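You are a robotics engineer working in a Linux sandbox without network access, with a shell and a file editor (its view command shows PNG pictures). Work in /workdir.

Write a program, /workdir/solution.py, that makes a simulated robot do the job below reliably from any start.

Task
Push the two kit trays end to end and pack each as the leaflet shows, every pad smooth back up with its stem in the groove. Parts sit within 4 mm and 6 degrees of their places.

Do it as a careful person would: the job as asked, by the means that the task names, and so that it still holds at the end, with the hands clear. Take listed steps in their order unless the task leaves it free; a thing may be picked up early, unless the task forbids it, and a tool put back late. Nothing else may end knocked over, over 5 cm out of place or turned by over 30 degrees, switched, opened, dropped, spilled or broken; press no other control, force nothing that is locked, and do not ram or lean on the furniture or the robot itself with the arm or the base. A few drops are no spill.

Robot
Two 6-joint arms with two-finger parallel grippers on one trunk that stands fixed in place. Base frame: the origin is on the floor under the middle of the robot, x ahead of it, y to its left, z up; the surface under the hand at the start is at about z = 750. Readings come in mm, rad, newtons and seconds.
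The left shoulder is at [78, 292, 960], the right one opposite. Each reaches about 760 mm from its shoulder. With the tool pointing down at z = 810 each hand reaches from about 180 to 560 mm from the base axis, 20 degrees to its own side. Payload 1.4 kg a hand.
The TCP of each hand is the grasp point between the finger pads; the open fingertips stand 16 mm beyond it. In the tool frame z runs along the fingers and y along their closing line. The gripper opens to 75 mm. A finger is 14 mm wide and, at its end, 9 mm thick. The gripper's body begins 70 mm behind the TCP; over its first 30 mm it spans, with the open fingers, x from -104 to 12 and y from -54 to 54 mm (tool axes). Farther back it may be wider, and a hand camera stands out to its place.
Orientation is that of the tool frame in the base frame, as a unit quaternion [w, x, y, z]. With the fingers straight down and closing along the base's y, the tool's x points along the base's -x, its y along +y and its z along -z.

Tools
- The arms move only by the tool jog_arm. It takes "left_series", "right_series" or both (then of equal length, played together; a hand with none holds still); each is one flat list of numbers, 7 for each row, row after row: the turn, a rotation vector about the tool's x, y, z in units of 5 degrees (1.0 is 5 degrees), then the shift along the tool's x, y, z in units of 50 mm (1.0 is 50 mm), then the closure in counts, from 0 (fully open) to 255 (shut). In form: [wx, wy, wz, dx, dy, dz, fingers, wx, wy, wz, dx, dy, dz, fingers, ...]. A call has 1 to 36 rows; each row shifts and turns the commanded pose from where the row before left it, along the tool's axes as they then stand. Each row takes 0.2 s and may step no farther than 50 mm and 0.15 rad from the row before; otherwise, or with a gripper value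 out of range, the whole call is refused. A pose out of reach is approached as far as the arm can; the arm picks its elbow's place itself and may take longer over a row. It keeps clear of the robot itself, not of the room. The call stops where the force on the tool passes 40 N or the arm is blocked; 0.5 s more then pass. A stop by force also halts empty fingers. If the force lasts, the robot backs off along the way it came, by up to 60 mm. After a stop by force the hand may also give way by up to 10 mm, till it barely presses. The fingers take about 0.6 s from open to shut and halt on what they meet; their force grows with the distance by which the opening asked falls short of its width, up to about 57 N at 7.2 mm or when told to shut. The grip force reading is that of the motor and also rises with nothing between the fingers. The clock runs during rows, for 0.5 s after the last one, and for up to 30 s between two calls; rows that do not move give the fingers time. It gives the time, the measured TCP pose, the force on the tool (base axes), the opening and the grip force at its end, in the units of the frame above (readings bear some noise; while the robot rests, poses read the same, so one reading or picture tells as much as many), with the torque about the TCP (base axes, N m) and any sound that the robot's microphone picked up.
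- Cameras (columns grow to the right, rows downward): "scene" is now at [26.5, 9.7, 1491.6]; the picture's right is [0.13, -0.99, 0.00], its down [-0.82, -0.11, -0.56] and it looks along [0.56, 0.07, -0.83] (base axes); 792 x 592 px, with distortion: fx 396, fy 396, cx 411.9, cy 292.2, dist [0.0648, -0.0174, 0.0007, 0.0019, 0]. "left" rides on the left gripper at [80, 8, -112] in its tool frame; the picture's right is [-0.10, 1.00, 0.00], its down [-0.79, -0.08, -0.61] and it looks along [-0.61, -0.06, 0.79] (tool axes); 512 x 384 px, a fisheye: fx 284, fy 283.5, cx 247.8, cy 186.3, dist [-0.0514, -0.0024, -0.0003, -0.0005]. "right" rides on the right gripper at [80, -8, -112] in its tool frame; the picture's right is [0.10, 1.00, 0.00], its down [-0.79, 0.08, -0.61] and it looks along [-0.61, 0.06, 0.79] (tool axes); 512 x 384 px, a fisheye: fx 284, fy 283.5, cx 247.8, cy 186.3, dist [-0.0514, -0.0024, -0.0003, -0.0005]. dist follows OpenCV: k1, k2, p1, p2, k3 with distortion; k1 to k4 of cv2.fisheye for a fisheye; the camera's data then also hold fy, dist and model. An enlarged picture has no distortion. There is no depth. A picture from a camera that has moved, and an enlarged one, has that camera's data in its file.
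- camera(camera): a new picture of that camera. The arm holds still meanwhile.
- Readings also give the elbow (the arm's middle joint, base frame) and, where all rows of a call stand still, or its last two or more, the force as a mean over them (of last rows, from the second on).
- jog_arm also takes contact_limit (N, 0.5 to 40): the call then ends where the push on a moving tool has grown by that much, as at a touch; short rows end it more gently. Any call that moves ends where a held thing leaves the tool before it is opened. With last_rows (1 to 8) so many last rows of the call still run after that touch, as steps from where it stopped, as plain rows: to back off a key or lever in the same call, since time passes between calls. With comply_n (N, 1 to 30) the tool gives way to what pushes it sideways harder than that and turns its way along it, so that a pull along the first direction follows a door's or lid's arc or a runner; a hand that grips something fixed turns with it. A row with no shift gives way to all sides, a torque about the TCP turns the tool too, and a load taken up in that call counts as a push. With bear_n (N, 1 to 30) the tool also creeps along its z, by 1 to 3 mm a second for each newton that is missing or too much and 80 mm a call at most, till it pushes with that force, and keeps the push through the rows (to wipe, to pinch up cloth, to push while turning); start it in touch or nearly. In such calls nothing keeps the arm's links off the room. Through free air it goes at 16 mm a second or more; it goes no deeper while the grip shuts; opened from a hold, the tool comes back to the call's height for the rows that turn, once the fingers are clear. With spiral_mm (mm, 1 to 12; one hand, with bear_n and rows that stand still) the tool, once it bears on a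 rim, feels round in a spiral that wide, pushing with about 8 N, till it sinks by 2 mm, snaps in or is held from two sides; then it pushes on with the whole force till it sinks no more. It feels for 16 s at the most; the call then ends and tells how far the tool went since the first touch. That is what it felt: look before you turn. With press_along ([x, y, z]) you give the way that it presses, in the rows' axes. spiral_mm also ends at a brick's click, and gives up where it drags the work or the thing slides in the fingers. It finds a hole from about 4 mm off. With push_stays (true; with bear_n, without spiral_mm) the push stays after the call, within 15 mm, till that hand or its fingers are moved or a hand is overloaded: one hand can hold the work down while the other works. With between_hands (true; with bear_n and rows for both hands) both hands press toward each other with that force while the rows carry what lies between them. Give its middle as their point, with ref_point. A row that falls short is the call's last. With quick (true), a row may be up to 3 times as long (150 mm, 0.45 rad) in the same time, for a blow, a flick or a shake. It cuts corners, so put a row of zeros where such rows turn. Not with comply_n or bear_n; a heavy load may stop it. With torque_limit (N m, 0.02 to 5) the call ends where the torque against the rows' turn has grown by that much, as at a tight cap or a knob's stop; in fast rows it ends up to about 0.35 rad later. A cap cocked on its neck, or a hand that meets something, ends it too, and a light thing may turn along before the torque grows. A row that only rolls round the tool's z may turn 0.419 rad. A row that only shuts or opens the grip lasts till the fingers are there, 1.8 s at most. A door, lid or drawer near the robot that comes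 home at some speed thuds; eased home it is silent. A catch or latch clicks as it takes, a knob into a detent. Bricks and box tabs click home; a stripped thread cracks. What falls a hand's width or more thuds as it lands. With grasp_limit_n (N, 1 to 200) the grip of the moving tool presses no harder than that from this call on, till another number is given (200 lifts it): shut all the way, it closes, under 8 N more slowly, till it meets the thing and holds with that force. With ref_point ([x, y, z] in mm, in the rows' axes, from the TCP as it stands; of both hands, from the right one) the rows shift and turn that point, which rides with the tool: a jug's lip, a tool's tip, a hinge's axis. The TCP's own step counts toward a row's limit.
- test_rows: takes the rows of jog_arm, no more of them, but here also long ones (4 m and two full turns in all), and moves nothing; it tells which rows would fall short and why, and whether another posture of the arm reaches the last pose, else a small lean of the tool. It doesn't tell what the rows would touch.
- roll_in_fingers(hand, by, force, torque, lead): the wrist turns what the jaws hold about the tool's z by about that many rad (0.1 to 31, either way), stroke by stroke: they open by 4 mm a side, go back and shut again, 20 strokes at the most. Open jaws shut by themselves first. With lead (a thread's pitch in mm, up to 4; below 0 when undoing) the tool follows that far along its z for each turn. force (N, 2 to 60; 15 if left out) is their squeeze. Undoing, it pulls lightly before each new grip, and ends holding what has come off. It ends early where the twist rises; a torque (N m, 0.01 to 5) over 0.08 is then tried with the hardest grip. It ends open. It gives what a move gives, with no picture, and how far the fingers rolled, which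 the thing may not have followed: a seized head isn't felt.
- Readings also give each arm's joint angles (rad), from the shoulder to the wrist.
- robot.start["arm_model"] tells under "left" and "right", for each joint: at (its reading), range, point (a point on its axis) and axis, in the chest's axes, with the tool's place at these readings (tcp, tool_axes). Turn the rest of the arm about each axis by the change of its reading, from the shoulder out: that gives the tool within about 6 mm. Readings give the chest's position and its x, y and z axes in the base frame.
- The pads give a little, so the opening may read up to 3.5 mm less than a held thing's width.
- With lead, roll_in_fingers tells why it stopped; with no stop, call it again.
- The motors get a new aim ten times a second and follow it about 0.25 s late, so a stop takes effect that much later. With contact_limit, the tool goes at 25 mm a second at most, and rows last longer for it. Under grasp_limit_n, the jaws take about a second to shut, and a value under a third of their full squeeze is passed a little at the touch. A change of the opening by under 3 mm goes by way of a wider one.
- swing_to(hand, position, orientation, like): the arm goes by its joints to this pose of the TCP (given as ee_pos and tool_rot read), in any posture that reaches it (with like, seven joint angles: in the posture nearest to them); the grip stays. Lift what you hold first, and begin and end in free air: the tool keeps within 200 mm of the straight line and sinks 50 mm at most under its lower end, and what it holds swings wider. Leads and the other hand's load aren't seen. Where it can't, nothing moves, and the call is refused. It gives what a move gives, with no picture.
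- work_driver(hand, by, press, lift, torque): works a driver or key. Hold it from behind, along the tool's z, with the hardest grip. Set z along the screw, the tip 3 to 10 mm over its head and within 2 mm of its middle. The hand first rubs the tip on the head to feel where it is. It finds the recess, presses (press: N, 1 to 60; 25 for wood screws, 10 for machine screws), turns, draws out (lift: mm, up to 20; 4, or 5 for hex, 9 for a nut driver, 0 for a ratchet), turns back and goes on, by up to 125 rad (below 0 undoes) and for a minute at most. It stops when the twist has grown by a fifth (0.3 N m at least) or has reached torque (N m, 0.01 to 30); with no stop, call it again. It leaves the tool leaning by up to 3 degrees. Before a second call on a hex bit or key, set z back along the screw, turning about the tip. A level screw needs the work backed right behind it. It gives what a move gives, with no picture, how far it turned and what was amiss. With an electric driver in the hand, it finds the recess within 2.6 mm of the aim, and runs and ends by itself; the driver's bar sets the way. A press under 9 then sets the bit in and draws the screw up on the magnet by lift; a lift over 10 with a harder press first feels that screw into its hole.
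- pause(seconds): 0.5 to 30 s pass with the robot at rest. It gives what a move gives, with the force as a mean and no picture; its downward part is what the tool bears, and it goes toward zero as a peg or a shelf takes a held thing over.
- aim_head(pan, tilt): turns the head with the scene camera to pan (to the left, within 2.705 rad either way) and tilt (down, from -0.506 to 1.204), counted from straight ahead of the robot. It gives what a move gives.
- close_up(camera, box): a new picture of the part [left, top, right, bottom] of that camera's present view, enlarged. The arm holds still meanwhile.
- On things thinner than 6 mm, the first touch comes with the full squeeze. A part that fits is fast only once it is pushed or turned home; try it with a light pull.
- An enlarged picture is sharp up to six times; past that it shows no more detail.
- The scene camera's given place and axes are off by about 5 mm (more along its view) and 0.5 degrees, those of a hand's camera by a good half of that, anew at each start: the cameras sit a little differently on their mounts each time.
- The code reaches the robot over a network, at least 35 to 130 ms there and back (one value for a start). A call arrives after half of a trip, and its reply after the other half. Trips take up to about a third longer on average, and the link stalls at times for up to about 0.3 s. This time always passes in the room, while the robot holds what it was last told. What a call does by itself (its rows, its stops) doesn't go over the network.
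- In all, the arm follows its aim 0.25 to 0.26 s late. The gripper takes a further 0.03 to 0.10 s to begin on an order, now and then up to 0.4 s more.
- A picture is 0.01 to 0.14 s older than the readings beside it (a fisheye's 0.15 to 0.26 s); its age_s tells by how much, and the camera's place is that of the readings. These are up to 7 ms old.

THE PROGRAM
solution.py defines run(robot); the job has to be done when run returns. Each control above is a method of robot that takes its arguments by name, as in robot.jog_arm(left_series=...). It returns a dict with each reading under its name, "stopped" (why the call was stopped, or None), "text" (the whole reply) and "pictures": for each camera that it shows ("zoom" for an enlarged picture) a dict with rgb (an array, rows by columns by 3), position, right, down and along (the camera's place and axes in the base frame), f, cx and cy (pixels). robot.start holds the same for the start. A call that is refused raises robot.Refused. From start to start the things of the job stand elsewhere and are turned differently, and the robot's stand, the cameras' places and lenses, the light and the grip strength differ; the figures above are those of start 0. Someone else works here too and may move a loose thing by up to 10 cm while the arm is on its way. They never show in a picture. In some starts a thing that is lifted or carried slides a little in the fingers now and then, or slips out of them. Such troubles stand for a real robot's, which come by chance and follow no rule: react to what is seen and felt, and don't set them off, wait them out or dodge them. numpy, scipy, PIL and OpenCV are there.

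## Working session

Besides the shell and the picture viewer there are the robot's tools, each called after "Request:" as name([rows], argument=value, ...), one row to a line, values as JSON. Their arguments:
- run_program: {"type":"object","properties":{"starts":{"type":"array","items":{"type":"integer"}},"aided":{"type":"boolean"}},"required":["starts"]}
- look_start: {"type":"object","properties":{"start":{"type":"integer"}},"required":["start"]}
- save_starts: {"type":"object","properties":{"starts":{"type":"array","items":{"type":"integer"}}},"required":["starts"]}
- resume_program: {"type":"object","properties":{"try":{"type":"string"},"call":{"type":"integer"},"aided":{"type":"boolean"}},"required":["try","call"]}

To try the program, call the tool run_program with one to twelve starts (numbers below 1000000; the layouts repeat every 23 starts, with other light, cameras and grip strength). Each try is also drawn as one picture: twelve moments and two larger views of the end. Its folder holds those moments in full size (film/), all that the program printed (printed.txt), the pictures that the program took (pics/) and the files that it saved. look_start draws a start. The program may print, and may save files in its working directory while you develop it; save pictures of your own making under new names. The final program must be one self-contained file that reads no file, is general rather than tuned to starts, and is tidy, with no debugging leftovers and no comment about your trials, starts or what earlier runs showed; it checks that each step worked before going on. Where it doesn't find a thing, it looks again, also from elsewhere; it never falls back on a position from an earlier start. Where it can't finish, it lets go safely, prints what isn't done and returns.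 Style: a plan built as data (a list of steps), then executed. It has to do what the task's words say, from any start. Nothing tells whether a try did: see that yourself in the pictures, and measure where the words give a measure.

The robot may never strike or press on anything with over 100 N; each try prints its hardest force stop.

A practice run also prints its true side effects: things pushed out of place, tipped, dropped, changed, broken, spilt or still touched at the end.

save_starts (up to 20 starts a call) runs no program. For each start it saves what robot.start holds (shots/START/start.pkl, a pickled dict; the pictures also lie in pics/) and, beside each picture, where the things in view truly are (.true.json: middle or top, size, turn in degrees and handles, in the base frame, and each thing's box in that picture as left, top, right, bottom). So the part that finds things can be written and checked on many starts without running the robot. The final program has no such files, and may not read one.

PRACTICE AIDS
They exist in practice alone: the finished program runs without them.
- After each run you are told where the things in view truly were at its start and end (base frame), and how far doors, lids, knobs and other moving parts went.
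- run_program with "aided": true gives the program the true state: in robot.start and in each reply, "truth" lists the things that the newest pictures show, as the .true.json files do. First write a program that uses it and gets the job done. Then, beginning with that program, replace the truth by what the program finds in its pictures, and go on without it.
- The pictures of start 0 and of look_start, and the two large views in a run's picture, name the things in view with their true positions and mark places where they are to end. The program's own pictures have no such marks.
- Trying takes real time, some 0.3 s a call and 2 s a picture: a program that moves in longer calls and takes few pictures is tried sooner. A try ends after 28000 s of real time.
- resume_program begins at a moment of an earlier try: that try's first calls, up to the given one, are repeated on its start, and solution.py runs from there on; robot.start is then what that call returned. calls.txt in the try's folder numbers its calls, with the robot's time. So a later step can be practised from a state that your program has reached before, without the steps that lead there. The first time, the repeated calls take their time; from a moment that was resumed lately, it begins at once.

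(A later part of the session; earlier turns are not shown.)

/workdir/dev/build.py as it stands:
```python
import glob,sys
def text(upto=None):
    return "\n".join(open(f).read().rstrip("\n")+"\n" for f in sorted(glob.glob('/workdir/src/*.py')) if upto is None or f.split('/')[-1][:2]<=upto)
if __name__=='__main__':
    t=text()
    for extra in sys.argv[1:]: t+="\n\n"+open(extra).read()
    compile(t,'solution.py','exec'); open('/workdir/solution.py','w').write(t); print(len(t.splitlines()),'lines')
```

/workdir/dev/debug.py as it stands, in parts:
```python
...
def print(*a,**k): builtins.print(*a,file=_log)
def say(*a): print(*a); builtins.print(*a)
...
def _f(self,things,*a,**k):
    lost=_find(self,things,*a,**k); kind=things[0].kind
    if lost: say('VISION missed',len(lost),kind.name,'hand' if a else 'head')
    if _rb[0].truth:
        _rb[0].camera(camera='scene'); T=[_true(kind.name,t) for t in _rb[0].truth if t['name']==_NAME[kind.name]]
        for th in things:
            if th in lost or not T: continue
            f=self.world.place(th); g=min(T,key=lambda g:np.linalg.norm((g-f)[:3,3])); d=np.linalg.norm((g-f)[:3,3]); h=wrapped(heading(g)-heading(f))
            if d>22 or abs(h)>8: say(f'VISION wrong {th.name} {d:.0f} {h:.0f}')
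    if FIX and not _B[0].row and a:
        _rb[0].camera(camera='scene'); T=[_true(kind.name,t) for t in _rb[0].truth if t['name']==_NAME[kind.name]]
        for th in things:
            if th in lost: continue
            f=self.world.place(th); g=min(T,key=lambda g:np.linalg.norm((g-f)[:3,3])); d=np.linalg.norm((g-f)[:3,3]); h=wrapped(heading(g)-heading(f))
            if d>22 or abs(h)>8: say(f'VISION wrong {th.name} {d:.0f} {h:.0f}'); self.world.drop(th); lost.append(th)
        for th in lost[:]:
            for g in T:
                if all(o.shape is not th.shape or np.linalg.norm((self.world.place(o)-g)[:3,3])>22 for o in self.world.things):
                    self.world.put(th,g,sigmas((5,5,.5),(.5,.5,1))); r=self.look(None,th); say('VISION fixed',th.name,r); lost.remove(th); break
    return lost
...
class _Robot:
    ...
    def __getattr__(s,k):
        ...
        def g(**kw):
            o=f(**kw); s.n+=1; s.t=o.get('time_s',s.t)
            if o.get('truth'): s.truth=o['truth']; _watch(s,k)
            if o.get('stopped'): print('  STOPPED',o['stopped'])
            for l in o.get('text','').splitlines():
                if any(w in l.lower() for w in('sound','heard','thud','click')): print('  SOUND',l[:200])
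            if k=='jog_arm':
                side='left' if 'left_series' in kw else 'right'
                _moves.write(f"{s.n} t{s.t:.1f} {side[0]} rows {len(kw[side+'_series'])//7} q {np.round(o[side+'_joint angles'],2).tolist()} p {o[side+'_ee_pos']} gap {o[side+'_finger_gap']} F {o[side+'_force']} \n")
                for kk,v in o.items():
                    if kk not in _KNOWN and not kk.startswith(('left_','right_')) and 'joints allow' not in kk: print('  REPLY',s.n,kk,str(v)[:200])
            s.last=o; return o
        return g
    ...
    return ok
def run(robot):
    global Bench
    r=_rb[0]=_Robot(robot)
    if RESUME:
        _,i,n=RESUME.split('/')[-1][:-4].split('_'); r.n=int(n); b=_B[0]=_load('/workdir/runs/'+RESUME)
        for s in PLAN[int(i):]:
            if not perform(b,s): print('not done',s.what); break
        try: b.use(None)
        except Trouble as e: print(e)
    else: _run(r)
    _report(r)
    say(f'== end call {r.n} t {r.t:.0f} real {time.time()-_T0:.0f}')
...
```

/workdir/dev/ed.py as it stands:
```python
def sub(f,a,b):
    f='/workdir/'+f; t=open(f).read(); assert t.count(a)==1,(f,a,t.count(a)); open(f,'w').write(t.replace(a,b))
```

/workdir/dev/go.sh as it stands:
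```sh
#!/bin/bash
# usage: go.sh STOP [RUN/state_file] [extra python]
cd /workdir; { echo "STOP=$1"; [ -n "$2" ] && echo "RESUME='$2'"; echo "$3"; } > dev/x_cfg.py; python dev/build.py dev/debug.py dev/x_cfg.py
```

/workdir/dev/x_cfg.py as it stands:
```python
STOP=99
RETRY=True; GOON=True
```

Request:
run_program(starts=[0,3,5,6,7,11,18,22], aided=true)

```text
start 0: the program crashed; ended at 232 s after 167 calls; force stops 0; side effects: none; picture: runs/047_start0/film.png
truly, at the start (base frame, mm): kit post middle [618.0, 200.0, 804.0], turned 0.0 degrees; kit link arm middle [371.0, -351.0, 764.0], turned -83.0 degrees; kit charging pad middle [406.0, 475.0, 788.0], turned -90.0 degrees; kit screw pouch middle [575.0, -334.0, 771.0], turned -85.0 degrees; kit cable bundle middle [469.0, -343.0, 764.0], turned -87.0 degrees; kit tray middle [437.0, -79.0, 801.0], turned -82.0 degrees; kit post middle [618.0, -45.0, 804.0], turned 0.0 degrees; kit link arm middle [419.0, -347.0, 764.0], turned -86.0 degrees; kit charging pad middle [551.0, 469.0, 788.0], turned -95.0 degrees; kit screw pouch middle [625.0, -329.0, 771.0], turned -85.0 degrees; kit cable bundle middle [525.0, -338.0, 764.0], turned -84.0 degrees; kit tray middle [408.0, 230.0, 801.0], turned -94.0 degrees; small parts board middle [491.0, -341.0, 759.0], turned -85.0 degrees; pad rest middle [479.0, 472.0, 767.0], turned -93.0 degrees; post rest middle [608.0, 75.0, 775.0], turned -90.0 degrees
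truly, at the end (base frame, mm): kit post middle [426.0, 149.0, 805.0], turned -1.0 degrees; kit link arm middle [371.0, -351.0, 764.0], turned -83.0 degrees; kit charging pad middle [406.0, 475.0, 788.0], turned -90.0 degrees; kit screw pouch middle [575.0, -334.0, 771.0], turned -85.0 degrees; kit cable bundle middle [469.0, -343.0, 764.0], turned -87.0 degrees; kit tray middle [425.0, -87.0, 801.0], turned -90.0 degrees; kit post middle [618.0, -45.0, 804.0], turned 0.0 degrees; kit link arm middle [419.0, -347.0, 764.0], turned -86.0 degrees; kit charging pad middle [551.0, 469.0, 788.0], turned -95.0 degrees; kit screw pouch middle [625.0, -329.0, 771.0], turned -85.0 degrees; kit cable bundle middle [525.0, -338.0, 764.0], turned -84.0 degrees; kit tray middle [425.0, 150.0, 801.0], turned -90.0 degrees; post rest middle [608.0, 75.0, 775.0], turned -90.0 degrees; pad rest middle [479.0, 472.0, 767.0], turned -93.0 degrees; leaflet middle [765.0, 80.0, 1017.0], turned -90.0 degrees; small parts board middle [491.0, -341.0, 759.0], turned -85.0 degrees
Traceback (most recent call last):
  File "solution.py", line 1662, in run
    else: _run(r)
          ~~~~^^^
  File "solution.py", line 1514, in run
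    if not perform(bench, step):
           ~~~~~~~^^^^^^^^^^^^^
  File "solution.py", line 1644, in perform
    ok=_perform(bench,step) if RETRY else _once(bench,step)
       ~~~~~~~~^^^^^^^^^^^^
  File "solution.py", line 1504, in perform
    step.action(bench, *step.arguments)
    ~~~~~~~~~~~^^^^^^^^^^^^^^^^^^^^^^^^
  File "solution.py", line 1728, in pack
    _pack(bench,kind,index)
    ~~~~~^^^^^^^^^^^^^^^^^^
  File "solution.py", line 1465, in pack
    put_down(bench, part, tray, packing.seat, packing.stops, packing.touches)
    ~~~~~~~~^^^^^^^^^^^^^^^^^^^^^^^^^^^^^^^^^^^^^^^^^^^^^^^^^^^^^^^^^^^^^^^^^
  File "solution.py", line 1717, in put_down
    try: _put(bench,part,tray,seat,*a)
         ~~~~^^^^^^^^^^^^^^^^^^^^^^^^^
  File "solution.py", line 1430, in put_down
    arm.open(packing.width + 4)
    ~~~~~~~~^^^^^^^^^^^^^^^^^^^
  File "solution.py", line 1725, in _op
    pass; print(f'  open {gap:.0f}: gap {self.gap} force {_rb[0].last[self.side+"_grasp_force"]} hand moved',np.round(difference(self.hand,h)/sigmas(1,1),1).tolist())
                                                          ~~~~~~~~~~~^^^^^^^^^^^^^^^^^^^^^^^^^^
KeyError: 'left_grasp_force'

start 3: the program crashed; ended at 289 s after 205 calls; force stops 0; side effects: kit tray1 is still touched; picture: runs/047_start3/film.png
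truly, at the start (base frame, mm): kit post middle [618.0, 49.0, 804.0], turned 0.0 degrees; kit link arm middle [389.0, -448.0, 764.0], turned -79.0 degrees; kit charging pad middle [432.0, 312.0, 788.0], turned -83.0 degrees; kit screw pouch middle [591.0, -417.0, 771.0], turned -81.0 degrees; kit cable bundle middle [486.0, -434.0, 764.0], turned -83.0 degrees; kit tray middle [462.0, -165.0, 801.0], turned -86.0 degrees; kit post middle [618.0, -196.0, 804.0], turned 0.0 degrees; kit link arm middle [436.0, -441.0, 764.0], turned -82.0 degrees; kit charging pad middle [576.0, 322.0, 788.0], turned -88.0 degrees; kit screw pouch middle [641.0, -410.0, 771.0], turned -81.0 degrees; kit cable bundle middle [541.0, -425.0, 764.0], turned -80.0 degrees; kit tray middle [423.0, 99.0, 801.0], turned 88.0 degrees; small parts board middle [507.0, -430.0, 759.0], turned -81.0 degrees; post rest middle [608.0, -75.0, 775.0], turned -90.0 degrees; pad rest middle [505.0, 317.0, 767.0], turned -86.0 degrees
truly, at the end (base frame, mm): kit post middle [421.0, 113.0, 804.0], turned 1.0 degrees; kit link arm middle [389.0, -448.0, 764.0], turned -79.0 degrees; kit charging pad middle [432.0, 312.0, 788.0], turned -83.0 degrees; kit screw pouch middle [591.0, -417.0, 771.0], turned -81.0 degrees; kit cable bundle middle [486.0, -434.0, 764.0], turned -83.0 degrees; kit tray middle [429.0, -123.0, 801.0], turned -89.0 degrees; kit post middle [618.0, -196.0, 804.0], turned 0.0 degrees; kit link arm middle [436.0, -441.0, 764.0], turned -82.0 degrees; kit charging pad middle [576.0, 322.0, 788.0], turned -88.0 degrees; kit screw pouch middle [641.0, -410.0, 771.0], turned -81.0 degrees; kit cable bundle middle [541.0, -425.0, 764.0], turned -80.0 degrees; kit tray middle [421.0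, 113.0, 801.0], turned -88.0 degrees; pad rest middle [505.0, 317.0, 767.0], turned -86.0 degrees; post rest middle [608.0, -75.0, 775.0], turned -90.0 degrees; small parts board middle [507.0, -430.0, 759.0], turned -81.0 degrees; leaflet middle [772.0, -60.0, 1017.0], turned -88.0 degrees
Traceback (most recent call last):
  File "solution.py", line 1662, in run
    else: _run(r)
          ~~~~^^^
  File "solution.py", line 1514, in run
    if not perform(bench, step):
           ~~~~~~~^^^^^^^^^^^^^
  File "solution.py", line 1644, in perform
    ok=_perform(bench,step) if RETRY else _once(bench,step)
       ~~~~~~~~^^^^^^^^^^^^
  File "solution.py", line 1504, in perform
    step.action(bench, *step.arguments)
    ~~~~~~~~~~~^^^^^^^^^^^^^^^^^^^^^^^^
  File "solution.py", line 1728, in pack
    _pack(bench,kind,index)
    ~~~~~^^^^^^^^^^^^^^^^^^
  File "solution.py", line 1465, in pack
    put_down(bench, part, tray, packing.seat, packing.stops, packing.touches)
    ~~~~~~~~^^^^^^^^^^^^^^^^^^^^^^^^^^^^^^^^^^^^^^^^^^^^^^^^^^^^^^^^^^^^^^^^^
  File "solution.py", line 1717, in put_down
    try: _put(bench,part,tray,seat,*a)
         ~~~~^^^^^^^^^^^^^^^^^^^^^^^^^
  File "solution.py", line 1430, in put_down
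    arm.open(packing.width + 4)
    ~~~~~~~~^^^^^^^^^^^^^^^^^^^
  File "solution.py", line 1725, in _op
    pass; print(f'  open {gap:.0f}: gap {self.gap} force {_rb[0].last[self.side+"_grasp_force"]} hand moved',np.round(difference(self.hand,h)/sigmas(1,1),1).tolist())
                                                          ~~~~~~~~~~~^^^^^^^^^^^^^^^^^^^^^^^^^^
KeyError: 'left_grasp_force'

start 5: the program crashed; ended at 187 s after 134 calls; force stops 0; side effects: none; picture: runs/047_start5/film.png
truly, at the start (base frame, mm): kit post middle [518.0, 49.0, 804.0], turned 0.0 degrees; kit link arm middle [287.0, -462.0, 764.0], turned -93.0 degrees; kit charging pad middle [333.0, 330.0, 788.0], turned -97.0 degrees; kit screw pouch middle [491.0, -481.0, 771.0], turned -95.0 degrees; kit cable bundle middle [384.0, -471.0, 764.0], turned -97.0 degrees; kit tray middle [324.0, -230.0, 801.0], turned -82.0 degrees; kit post middle [518.0, -196.0, 804.0], turned 0.0 degrees; kit link arm middle [335.0, -466.0, 764.0], turned -96.0 degrees; kit charging pad middle [477.0, 306.0, 788.0], turned -102.0 degrees; kit screw pouch middle [541.0, -485.0, 771.0], turned -95.0 degrees; kit cable bundle middle [440.0, -476.0, 764.0], turned -94.0 degrees; kit tray middle [338.0, 80.0, 801.0], turned -90.0 degrees; post rest middle [508.0, -75.0, 775.0], turned -90.0 degrees; pad rest middle [406.0, 318.0, 767.0], turned -100.0 degrees; leaflet middle [669.0, -59.0, 1017.0], turned -89.0 degrees; small parts board middle [406.0, -473.0, 759.0], turned -95.0 degrees
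truly, at the end (base frame, mm): kit post middle [333.0, 108.0, 805.0], turned -3.0 degrees; kit link arm middle [287.0, -462.0, 764.0], turned -93.0 degrees; kit charging pad middle [333.0, 330.0, 788.0], turned -97.0 degrees; kit screw pouch middle [491.0, -481.0, 771.0], turned -95.0 degrees; kit cable bundle middle [384.0, -471.0, 764.0], turned -97.0 degrees; kit tray middle [329.0, -130.0, 801.0], turned -92.0 degrees; kit post middle [518.0, -196.0, 804.0], turned 0.0 degrees; kit link arm middle [335.0, -466.0, 764.0], turned -96.0 degrees; kit charging pad middle [477.0, 306.0, 788.0], turned -102.0 degrees; kit screw pouch middle [541.0, -485.0, 771.0], turned -95.0 degrees; kit cable bundle middle [440.0, -476.0, 764.0], turned -94.0 degrees; kit tray middle [337.0, 106.0, 801.0], turned -92.0 degrees; pad rest middle [406.0, 318.0, 767.0], turned -100.0 degrees; post rest middle [508.0, -75.0, 775.0], turned -90.0 degrees; small parts board middle [406.0, -473.0, 759.0], turned -95.0 degrees; leaflet middle [669.0, -59.0, 1017.0], turned -89.0 degrees
Traceback (most recent call last):
  File "solution.py", line 1662, in run
    else: _run(r)
          ~~~~^^^
  File "solution.py", line 1514, in run
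    if not perform(bench, step):
           ~~~~~~~^^^^^^^^^^^^^
  File "solution.py", line 1644, in perform
    ok=_perform(bench,step) if RETRY else _once(bench,step)
       ~~~~~~~~^^^^^^^^^^^^
  File "solution.py", line 1504, in perform
    step.action(bench, *step.arguments)
    ~~~~~~~~~~~^^^^^^^^^^^^^^^^^^^^^^^^
  File "solution.py", line 1728, in pack
    _pack(bench,kind,index)
    ~~~~~^^^^^^^^^^^^^^^^^^
  File "solution.py", line 1465, in pack
    put_down(bench, part, tray, packing.seat, packing.stops, packing.touches)
    ~~~~~~~~^^^^^^^^^^^^^^^^^^^^^^^^^^^^^^^^^^^^^^^^^^^^^^^^^^^^^^^^^^^^^^^^^
  File "solution.py", line 1717, in put_down
    try: _put(bench,part,tray,seat,*a)
         ~~~~^^^^^^^^^^^^^^^^^^^^^^^^^
  File "solution.py", line 1430, in put_down
    arm.open(packing.width + 4)
    ~~~~~~~~^^^^^^^^^^^^^^^^^^^
  File "solution.py", line 1725, in _op
    pass; print(f'  open {gap:.0f}: gap {self.gap} force {_rb[0].last[self.side+"_grasp_force"]} hand moved',np.round(difference(self.hand,h)/sigmas(1,1),1).tolist())
                                                          ~~~~~~~~~~~^^^^^^^^^^^^^^^^^^^^^^^^^^
KeyError: 'left_grasp_force'

start 6: the program crashed; ended at 267 s after 198 calls; force stops 0; side effects: none; picture: runs/047_start6/film.png
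truly, at the start (base frame, mm): kit post middle [568.0, 50.0, 804.0], turned 0.0 degrees; kit link arm middle [322.0, -461.0, 764.0], turned 85.0 degrees; kit charging pad middle [392.0, 323.0, 788.0], turned -86.0 degrees; kit screw pouch middle [525.0, -441.0, 771.0], turned -88.0 degrees; kit cable bundle middle [423.0, -429.0, 764.0], turned 94.0 degrees; kit tray middle [393.0, -209.0, 801.0], turned -81.0 degrees; kit post middle [568.0, -195.0, 804.0], turned 0.0 degrees; kit link arm middle [368.0, -446.0, 764.0], turned -89.0 degrees; kit charging pad middle [537.0, 327.0, 788.0], turned -91.0 degrees; kit screw pouch middle [575.0, -439.0, 771.0], turned -88.0 degrees; kit cable bundle middle [474.0, -443.0, 764.0], turned -87.0 degrees; kit tray middle [385.0, 94.0, 801.0], turned -102.0 degrees; small parts board middle [440.0, -444.0, 759.0], turned -88.0 degrees; pad rest middle [465.0, 325.0, 767.0], turned -89.0 degrees; post rest middle [558.0, -75.0, 775.0], turned -90.0 degrees
truly, at the end (base frame, mm): kit post middle [385.0, 108.0, 805.0], turned -1.0 degrees; kit link arm middle [322.0, -461.0, 764.0], turned 85.0 degrees; kit charging pad middle [392.0, 323.0, 788.0], turned -86.0 degrees; kit screw pouch middle [525.0, -441.0, 771.0], turned -88.0 degrees; kit cable bundle middle [423.0, -429.0, 764.0], turned 94.0 degrees; kit tray middle [388.0, -128.0, 801.0], turned -89.0 degrees; kit post middle [568.0, -195.0, 804.0], turned 0.0 degrees; kit link arm middle [368.0, -446.0, 764.0], turned -89.0 degrees; kit charging pad middle [537.0, 327.0, 788.0], turned -91.0 degrees; kit screw pouch middle [575.0, -439.0, 771.0], turned -88.0 degrees; kit cable bundle middle [474.0, -443.0, 764.0], turned -87.0 degrees; kit tray middle [385.0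, 108.0, 801.0], turned -89.0 degrees; pad rest middle [465.0, 325.0, 767.0], turned -89.0 degrees; post rest middle [558.0, -75.0, 775.0], turned -90.0 degrees; small parts board middle [440.0, -444.0, 759.0], turned -88.0 degrees; leaflet middle [715.0, -70.0, 1017.0], turned -90.0 degrees
Traceback (most recent call last):
  File "solution.py", line 1662, in run
    else: _run(r)
          ~~~~^^^
  File "solution.py", line 1514, in run
    if not perform(bench, step):
           ~~~~~~~^^^^^^^^^^^^^
  File "solution.py", line 1644, in perform
    ok=_perform(bench,step) if RETRY else _once(bench,step)
       ~~~~~~~~^^^^^^^^^^^^
  File "solution.py", line 1504, in perform
    step.action(bench, *step.arguments)
    ~~~~~~~~~~~^^^^^^^^^^^^^^^^^^^^^^^^
  File "solution.py", line 1728, in pack
    _pack(bench,kind,index)
    ~~~~~^^^^^^^^^^^^^^^^^^
  File "solution.py", line 1465, in pack
    put_down(bench, part, tray, packing.seat, packing.stops, packing.touches)
    ~~~~~~~~^^^^^^^^^^^^^^^^^^^^^^^^^^^^^^^^^^^^^^^^^^^^^^^^^^^^^^^^^^^^^^^^^
  File "solution.py", line 1717, in put_down
    try: _put(bench,part,tray,seat,*a)
         ~~~~^^^^^^^^^^^^^^^^^^^^^^^^^
  File "solution.py", line 1430, in put_down
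    arm.open(packing.width + 4)
    ~~~~~~~~^^^^^^^^^^^^^^^^^^^
  File "solution.py", line 1725, in _op
    pass; print(f'  open {gap:.0f}: gap {self.gap} force {_rb[0].last[self.side+"_grasp_force"]} hand moved',np.round(difference(self.hand,h)/sigmas(1,1),1).tolist())
                                                          ~~~~~~~~~~~^^^^^^^^^^^^^^^^^^^^^^^^^^
KeyError: 'left_grasp_force'

start 7: the program crashed; ended at 178 s after 125 calls; force stops 0; side effects: none; picture: runs/047_start7/film.png
truly, at the start (base frame, mm): kit post middle [518.0, 49.0, 804.0], turned 0.0 degrees; kit link arm middle [272.0, -480.0, 764.0], turned -92.0 degrees; kit charging pad middle [347.0, 339.0, 788.0], turned -101.0 degrees; kit screw pouch middle [477.0, -494.0, 771.0], turned -94.0 degrees; kit cable bundle middle [370.0, -487.0, 764.0], turned -96.0 degrees; kit tray middle [360.0, -229.0, 801.0], turned -91.0 degrees; kit post middle [518.0, -196.0, 804.0], turned 0.0 degrees; kit link arm middle [320.0, -483.0, 764.0], turned -95.0 degrees; kit charging pad middle [488.0, 305.0, 788.0], turned -106.0 degrees; kit screw pouch middle [526.0, -498.0, 771.0], turned -94.0 degrees; kit cable bundle middle [420.0, -513.0, 764.0], turned 74.0 degrees; kit tray middle [338.0, 80.0, 801.0], turned -90.0 degrees; post rest middle [508.0, -75.0, 775.0], turned -90.0 degrees; pad rest middle [418.0, 322.0, 767.0], turned -104.0 degrees; leaflet middle [662.0, -77.0, 1017.0], turned -90.0 degrees; small parts board middle [392.0, -489.0, 759.0], turned -94.0 degrees
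truly, at the end (base frame, mm): kit post middle [334.0, 113.0, 805.0], turned -3.0 degrees; kit link arm middle [272.0, -480.0, 764.0], turned -92.0 degrees; kit charging pad middle [347.0, 339.0, 788.0], turned -101.0 degrees; kit screw pouch middle [477.0, -494.0, 771.0], turned -94.0 degrees; kit cable bundle middle [370.0, -487.0, 764.0], turned -96.0 degrees; kit tray middle [329.0, -127.0, 801.0], turned -92.0 degrees; kit post middle [518.0, -196.0, 804.0], turned 0.0 degrees; kit link arm middle [320.0, -483.0, 764.0], turned -95.0 degrees; kit charging pad middle [488.0, 305.0, 788.0], turned -106.0 degrees; kit screw pouch middle [526.0, -498.0, 771.0], turned -94.0 degrees; kit cable bundle middle [420.0, -513.0, 764.0], turned 74.0 degrees; kit tray middle [337.0, 112.0, 801.0], turned -92.0 degrees; pad rest middle [418.0, 322.0, 767.0], turned -104.0 degrees; post rest middle [508.0, -75.0, 775.0], turned -90.0 degrees; small parts board middle [392.0, -489.0, 759.0], turned -94.0 degrees; leaflet middle [662.0, -77.0, 1017.0], turned -90.0 degrees
Traceback (most recent call last):
  File "solution.py", line 1662, in run
    else: _run(r)
          ~~~~^^^
  File "solution.py", line 1514, in run
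    if not perform(bench, step):
           ~~~~~~~^^^^^^^^^^^^^
  File "solution.py", line 1644, in perform
    ok=_perform(bench,step) if RETRY else _once(bench,step)
       ~~~~~~~~^^^^^^^^^^^^
  File "solution.py", line 1504, in perform
    step.action(bench, *step.arguments)
    ~~~~~~~~~~~^^^^^^^^^^^^^^^^^^^^^^^^
  File "solution.py", line 1728, in pack
    _pack(bench,kind,index)
    ~~~~~^^^^^^^^^^^^^^^^^^
  File "solution.py", line 1465, in pack
    put_down(bench, part, tray, packing.seat, packing.stops, packing.touches)
    ~~~~~~~~^^^^^^^^^^^^^^^^^^^^^^^^^^^^^^^^^^^^^^^^^^^^^^^^^^^^^^^^^^^^^^^^^
  File "solution.py", line 1717, in put_down
    try: _put(bench,part,tray,seat,*a)
         ~~~~^^^^^^^^^^^^^^^^^^^^^^^^^
  File "solution.py", line 1430, in put_down
    arm.open(packing.width + 4)
    ~~~~~~~~^^^^^^^^^^^^^^^^^^^
  File "solution.py", line 1725, in _op
    pass; print(f'  open {gap:.0f}: gap {self.gap} force {_rb[0].last[self.side+"_grasp_force"]} hand moved',np.round(difference(self.hand,h)/sigmas(1,1),1).tolist())
                                                          ~~~~~~~~~~~^^^^^^^^^^^^^^^^^^^^^^^^^^
KeyError: 'left_grasp_force'

start 11: the program crashed; ended at 196 s after 147 calls; force stops 0; side effects: none; picture: runs/047_start11/film.png
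truly, at the start (base frame, mm): kit post middle [568.0, -1.0, 804.0], turned 0.0 degrees; kit link arm middle [328.0, -499.0, 764.0], turned -97.0 degrees; kit charging pad middle [363.0, 253.0, 788.0], turned -88.0 degrees; kit screw pouch middle [531.0, -532.0, 771.0], turned -99.0 degrees; kit cable bundle middle [425.0, -515.0, 764.0], turned -101.0 degrees; kit tray middle [393.0, -259.0, 801.0], turned -91.0 degrees; kit post middle [568.0, -246.0, 804.0], turned 0.0 degrees; kit link arm middle [376.0, -506.0, 764.0], turned -100.0 degrees; kit charging pad middle [508.0, 252.0, 788.0], turned -93.0 degrees; kit screw pouch middle [580.0, -540.0, 771.0], turned -99.0 degrees; kit cable bundle middle [480.0, -524.0, 764.0], turned -98.0 degrees; kit tray middle [388.0, 30.0, 801.0], turned -90.0 degrees; pad rest middle [436.0, 253.0, 767.0], turned -91.0 degrees; small parts board middle [447.0, -518.0, 759.0], turned -99.0 degrees
truly, at the end (base frame, mm): kit post middle [383.0, 71.0, 805.0], turned -3.0 degrees; kit link arm middle [328.0, -499.0, 764.0], turned -97.0 degrees; kit charging pad middle [363.0, 253.0, 788.0], turned -88.0 degrees; kit screw pouch middle [531.0, -532.0, 771.0], turned -99.0 degrees; kit cable bundle middle [425.0, -515.0, 764.0], turned -101.0 degrees; kit tray middle [376.0, -166.0, 801.0], turned -92.0 degrees; kit post middle [568.0, -246.0, 804.0], turned 0.0 degrees; kit link arm middle [376.0, -506.0, 764.0], turned -100.0 degrees; kit charging pad middle [508.0, 252.0, 788.0], turned -93.0 degrees; kit screw pouch middle [580.0, -540.0, 771.0], turned -99.0 degrees; kit cable bundle middle [480.0, -524.0, 764.0], turned -98.0 degrees; kit tray middle [385.0, 71.0, 801.0], turned -93.0 degrees; pad rest middle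 [436.0, 253.0, 767.0], turned -91.0 degrees; post rest middle [558.0, -125.0, 775.0], turned -90.0 degrees; small parts board middle [447.0, -518.0, 759.0], turned -99.0 degrees; leaflet middle [715.0, -120.0, 1017.0], turned -90.0 degrees
VISION wrong tray 2 23 -0
VISION wrong post 1 24 -0
VISION wrong post 2 26 -0
VISION wrong link 1 23 -1
VISION wrong link 2 22 -1
VISION wrong cable 1 26 -0
VISION wrong cable 2 27 -2
VISION wrong pouch 1 24 0
VISION wrong pouch 2 23 0
Traceback (most recent call last):
  File "solution.py", line 1662, in run
    else: _run(r)
          ~~~~^^^
  File "solution.py", line 1514, in run
    if not perform(bench, step):
           ~~~~~~~^^^^^^^^^^^^^
  File "solution.py", line 1644, in perform
    ok=_perform(bench,step) if RETRY else _once(bench,step)
       ~~~~~~~~^^^^^^^^^^^^
  File "solution.py", line 1504, in perform
    step.action(bench, *step.arguments)
    ~~~~~~~~~~~^^^^^^^^^^^^^^^^^^^^^^^^
  File "solution.py", line 1728, in pack
    _pack(bench,kind,index)
    ~~~~~^^^^^^^^^^^^^^^^^^
  File "solution.py", line 1465, in pack
    put_down(bench, part, tray, packing.seat, packing.stops, packing.touches)
    ~~~~~~~~^^^^^^^^^^^^^^^^^^^^^^^^^^^^^^^^^^^^^^^^^^^^^^^^^^^^^^^^^^^^^^^^^
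  File "solution.py", line 1717, in put_down
    try: _put(bench,part,tray,seat,*a)
         ~~~~^^^^^^^^^^^^^^^^^^^^^^^^^
  File "solution.py", line 1430, in put_down
    arm.open(packing.width + 4)
    ~~~~~~~~^^^^^^^^^^^^^^^^^^^
  File "solution.py", line 1725, in _op
    pass; print(f'  open {gap:.0f}: gap {self.gap} force {_rb[0].last[self.side+"_grasp_force"]} hand moved',np.round(difference(self.hand,h)/sigmas(1,1),1).tolist())
                                                          ~~~~~~~~~~~^^^^^^^^^^^^^^^^^^^^^^^^^^
KeyError: 'left_grasp_force'

start 18: the program crashed; ended at 242 s after 170 calls; force stops 0; side effects: none; picture: runs/047_start18/film.png
truly, at the start (base frame, mm): kit post middle [618.0, 199.0, 804.0], turned 0.0 degrees; kit link arm middle [376.0, -300.0, 764.0], turned -91.0 degrees; kit charging pad middle [418.0, 419.0, 788.0], turned -87.0 degrees; kit screw pouch middle [581.0, -310.0, 771.0], turned -93.0 degrees; kit cable bundle middle [474.0, -305.0, 764.0], turned -95.0 degrees; kit tray middle [438.0, -61.0, 801.0], turned 73.0 degrees; kit post middle [618.0, -46.0, 804.0], turned 0.0 degrees; kit link arm middle [424.0, -302.0, 764.0], turned -94.0 degrees; kit charging pad middle [563.0, 419.0, 788.0], turned -92.0 degrees; kit screw pouch middle [631.0, -313.0, 771.0], turned -93.0 degrees; kit cable bundle middle [530.0, -308.0, 764.0], turned -92.0 degrees; kit tray middle [438.0, 230.0, 801.0], turned -90.0 degrees; small parts board middle [496.0, -306.0, 759.0], turned -93.0 degrees; pad rest middle [491.0, 419.0, 767.0], turned -90.0 degrees; post rest middle [608.0, 75.0, 775.0], turned -90.0 degrees
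truly, at the end (base frame, mm): kit post middle [432.0, 152.0, 804.0], turned 1.0 degrees; kit link arm middle [376.0, -300.0, 764.0], turned -91.0 degrees; kit charging pad middle [418.0, 419.0, 788.0], turned -87.0 degrees; kit screw pouch middle [581.0, -310.0, 771.0], turned -93.0 degrees; kit cable bundle middle [474.0, -305.0, 764.0], turned -95.0 degrees; kit tray middle [439.0, -82.0, 801.0], turned -89.0 degrees; kit post middle [618.0, -46.0, 804.0], turned 0.0 degrees; kit link arm middle [424.0, -302.0, 764.0], turned -94.0 degrees; kit charging pad middle [563.0, 419.0, 788.0], turned -92.0 degrees; kit screw pouch middle [631.0, -313.0, 771.0], turned -93.0 degrees; kit cable bundle middle [530.0, -308.0, 764.0], turned -92.0 degrees; kit tray middle [432.0, 153.0, 801.0], turned -89.0 degrees; post rest middle [608.0, 75.0, 775.0], turned -90.0 degrees; pad rest middle [491.0, 419.0, 767.0], turned -90.0 degrees; leaflet middle [768.0, 81.0, 1017.0], turned -91.0 degrees
Traceback (most recent call last):
  File "solution.py", line 1662, in run
    else: _run(r)
          ~~~~^^^
  File "solution.py", line 1514, in run
    if not perform(bench, step):
           ~~~~~~~^^^^^^^^^^^^^
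  File "solution.py", line 1644, in perform
    ok=_perform(bench,step) if RETRY else _once(bench,step)
       ~~~~~~~~^^^^^^^^^^^^
  File "solution.py", line 1504, in perform
    step.action(bench, *step.arguments)
    ~~~~~~~~~~~^^^^^^^^^^^^^^^^^^^^^^^^
  File "solution.py", line 1728, in pack
    _pack(bench,kind,index)
    ~~~~~^^^^^^^^^^^^^^^^^^
  File "solution.py", line 1465, in pack
    put_down(bench, part, tray, packing.seat, packing.stops, packing.touches)
    ~~~~~~~~^^^^^^^^^^^^^^^^^^^^^^^^^^^^^^^^^^^^^^^^^^^^^^^^^^^^^^^^^^^^^^^^^
  File "solution.py", line 1717, in put_down
    try: _put(bench,part,tray,seat,*a)
         ~~~~^^^^^^^^^^^^^^^^^^^^^^^^^
  File "solution.py", line 1430, in put_down
    arm.open(packing.width + 4)
    ~~~~~~~~^^^^^^^^^^^^^^^^^^^
  File "solution.py", line 1725, in _op
    pass; print(f'  open {gap:.0f}: gap {self.gap} force {_rb[0].last[self.side+"_grasp_force"]} hand moved',np.round(difference(self.hand,h)/sigmas(1,1),1).tolist())
                                                          ~~~~~~~~~~~^^^^^^^^^^^^^^^^^^^^^^^^^^
KeyError: 'left_grasp_force'

start 22: the program crashed; ended at 192 s after 139 calls; force stops 0; side effects: kit tray1 is still touched; picture: runs/047_start22/film.png
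truly, at the start (base frame, mm): kit post middle [618.0, 49.0, 804.0], turned 0.0 degrees; kit link arm middle [369.0, -471.0, 764.0], turned -87.0 degrees; kit charging pad middle [428.0, 301.0, 788.0], turned -90.0 degrees; kit screw pouch middle [574.0, -469.0, 771.0], turned -89.0 degrees; kit cable bundle middle [467.0, -470.0, 764.0], turned -91.0 degrees; kit tray middle [453.0, -230.0, 801.0], turned -80.0 degrees; kit post middle [618.0, -196.0, 804.0], turned 0.0 degrees; kit link arm middle [417.0, -470.0, 764.0], turned -90.0 degrees; kit charging pad middle [573.0, 295.0, 788.0], turned -95.0 degrees; kit screw pouch middle [624.0, -469.0, 771.0], turned -89.0 degrees; kit cable bundle middle [543.0, -493.0, 764.0], turned -90.0 degrees; kit tray middle [438.0, 80.0, 801.0], turned -90.0 degrees; small parts board middle [489.0, -470.0, 759.0], turned -89.0 degrees; pad rest middle [501.0, 298.0, 767.0], turned -93.0 degrees
truly, at the end (base frame, mm): kit post middle [434.0, 106.0, 804.0], turned -2.0 degrees; kit link arm middle [369.0, -471.0, 764.0], turned -87.0 degrees; kit charging pad middle [428.0, 301.0, 788.0], turned -90.0 degrees; kit screw pouch middle [574.0, -469.0, 771.0], turned -89.0 degrees; kit cable bundle middle [467.0, -470.0, 764.0], turned -91.0 degrees; kit tray middle [429.0, -129.0, 801.0], turned -92.0 degrees; kit post middle [618.0, -196.0, 804.0], turned 0.0 degrees; kit link arm middle [417.0, -470.0, 764.0], turned -90.0 degrees; kit charging pad middle [573.0, 295.0, 788.0], turned -95.0 degrees; kit screw pouch middle [624.0, -469.0, 771.0], turned -89.0 degrees; kit cable bundle middle [543.0, -493.0, 764.0], turned -90.0 degrees; kit tray middle [434.0, 107.0, 801.0], turned -92.0 degrees; pad rest middle [501.0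, 298.0, 767.0], turned -93.0 degrees; post rest middle [608.0, -75.0, 775.0], turned -90.0 degrees; small parts board middle [489.0, -470.0, 759.0], turned -89.0 degrees; leaflet middle [768.0, -69.0, 1017.0], turned -89.0 degrees
Traceback (most recent call last):
  File "solution.py", line 1662, in run
    else: _run(r)
          ~~~~^^^
  File "solution.py", line 1514, in run
    if not perform(bench, step):
           ~~~~~~~^^^^^^^^^^^^^
  File "solution.py", line 1644, in perform
    ok=_perform(bench,step) if RETRY else _once(bench,step)
       ~~~~~~~~^^^^^^^^^^^^
  File "solution.py", line 1504, in perform
    step.action(bench, *step.arguments)
    ~~~~~~~~~~~^^^^^^^^^^^^^^^^^^^^^^^^
  File "solution.py", line 1728, in pack
    _pack(bench,kind,index)
    ~~~~~^^^^^^^^^^^^^^^^^^
  File "solution.py", line 1465, in pack
    put_down(bench, part, tray, packing.seat, packing.stops, packing.touches)
    ~~~~~~~~^^^^^^^^^^^^^^^^^^^^^^^^^^^^^^^^^^^^^^^^^^^^^^^^^^^^^^^^^^^^^^^^^
  File "solution.py", line 1717, in put_down
    try: _put(bench,part,tray,seat,*a)
         ~~~~^^^^^^^^^^^^^^^^^^^^^^^^^
  File "solution.py", line 1430, in put_down
    arm.open(packing.width + 4)
    ~~~~~~~~^^^^^^^^^^^^^^^^^^^
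  File "solution.py", line 1725, in _op
    pass; print(f'  open {gap:.0f}: gap {self.gap} force {_rb[0].last[self.side+"_grasp_force"]} hand moved',np.round(difference(self.hand,h)/sigmas(1,1),1).tolist())
                                                          ~~~~~~~~~~~^^^^^^^^^^^^^^^^^^^^^^^^^^
KeyError: 'left_grasp_force'
```

```bash
cd /workdir/dev; python - <<'EOF'
from ed import sub
D='dev/debug.py'
sub(D,"            s.last=o; return o","            if k=='jog_arm': s.last=o\n            return o")
sub(D,"if d>22 or abs(h)>8: say(f'VISION wrong {th.name} {d:.0f} {h:.0f}')\n","if d>35 or abs(h)>8: say(f'VISION wrong {th.name} {d:.0f} {h:.0f}')\n")
sub(D,"def run(robot):\n    global Bench\n","""def run(robot):
    import traceback
    try: _run2(robot)
    except Exception as e: print(traceback.format_exc()); say('CRASH',repr(e)[:100])
def _run2(robot):
""")
EOF
./go.sh 99 "" "RETRY=True; GOON=True"; grep -E "before|after" ../runs/047_start0/log.txt
```

```text
1739 lines
    before post true [-1. -1. 55.] belief err [-0.1  1.1 -0.5] yaw -3.0 tilt 90 z [  8. 102.]
    after post true [ 1. -1. 55.] belief err [-2.   0.6  0. ] yaw -1.0 tilt 90 z [  7. 102.]
```

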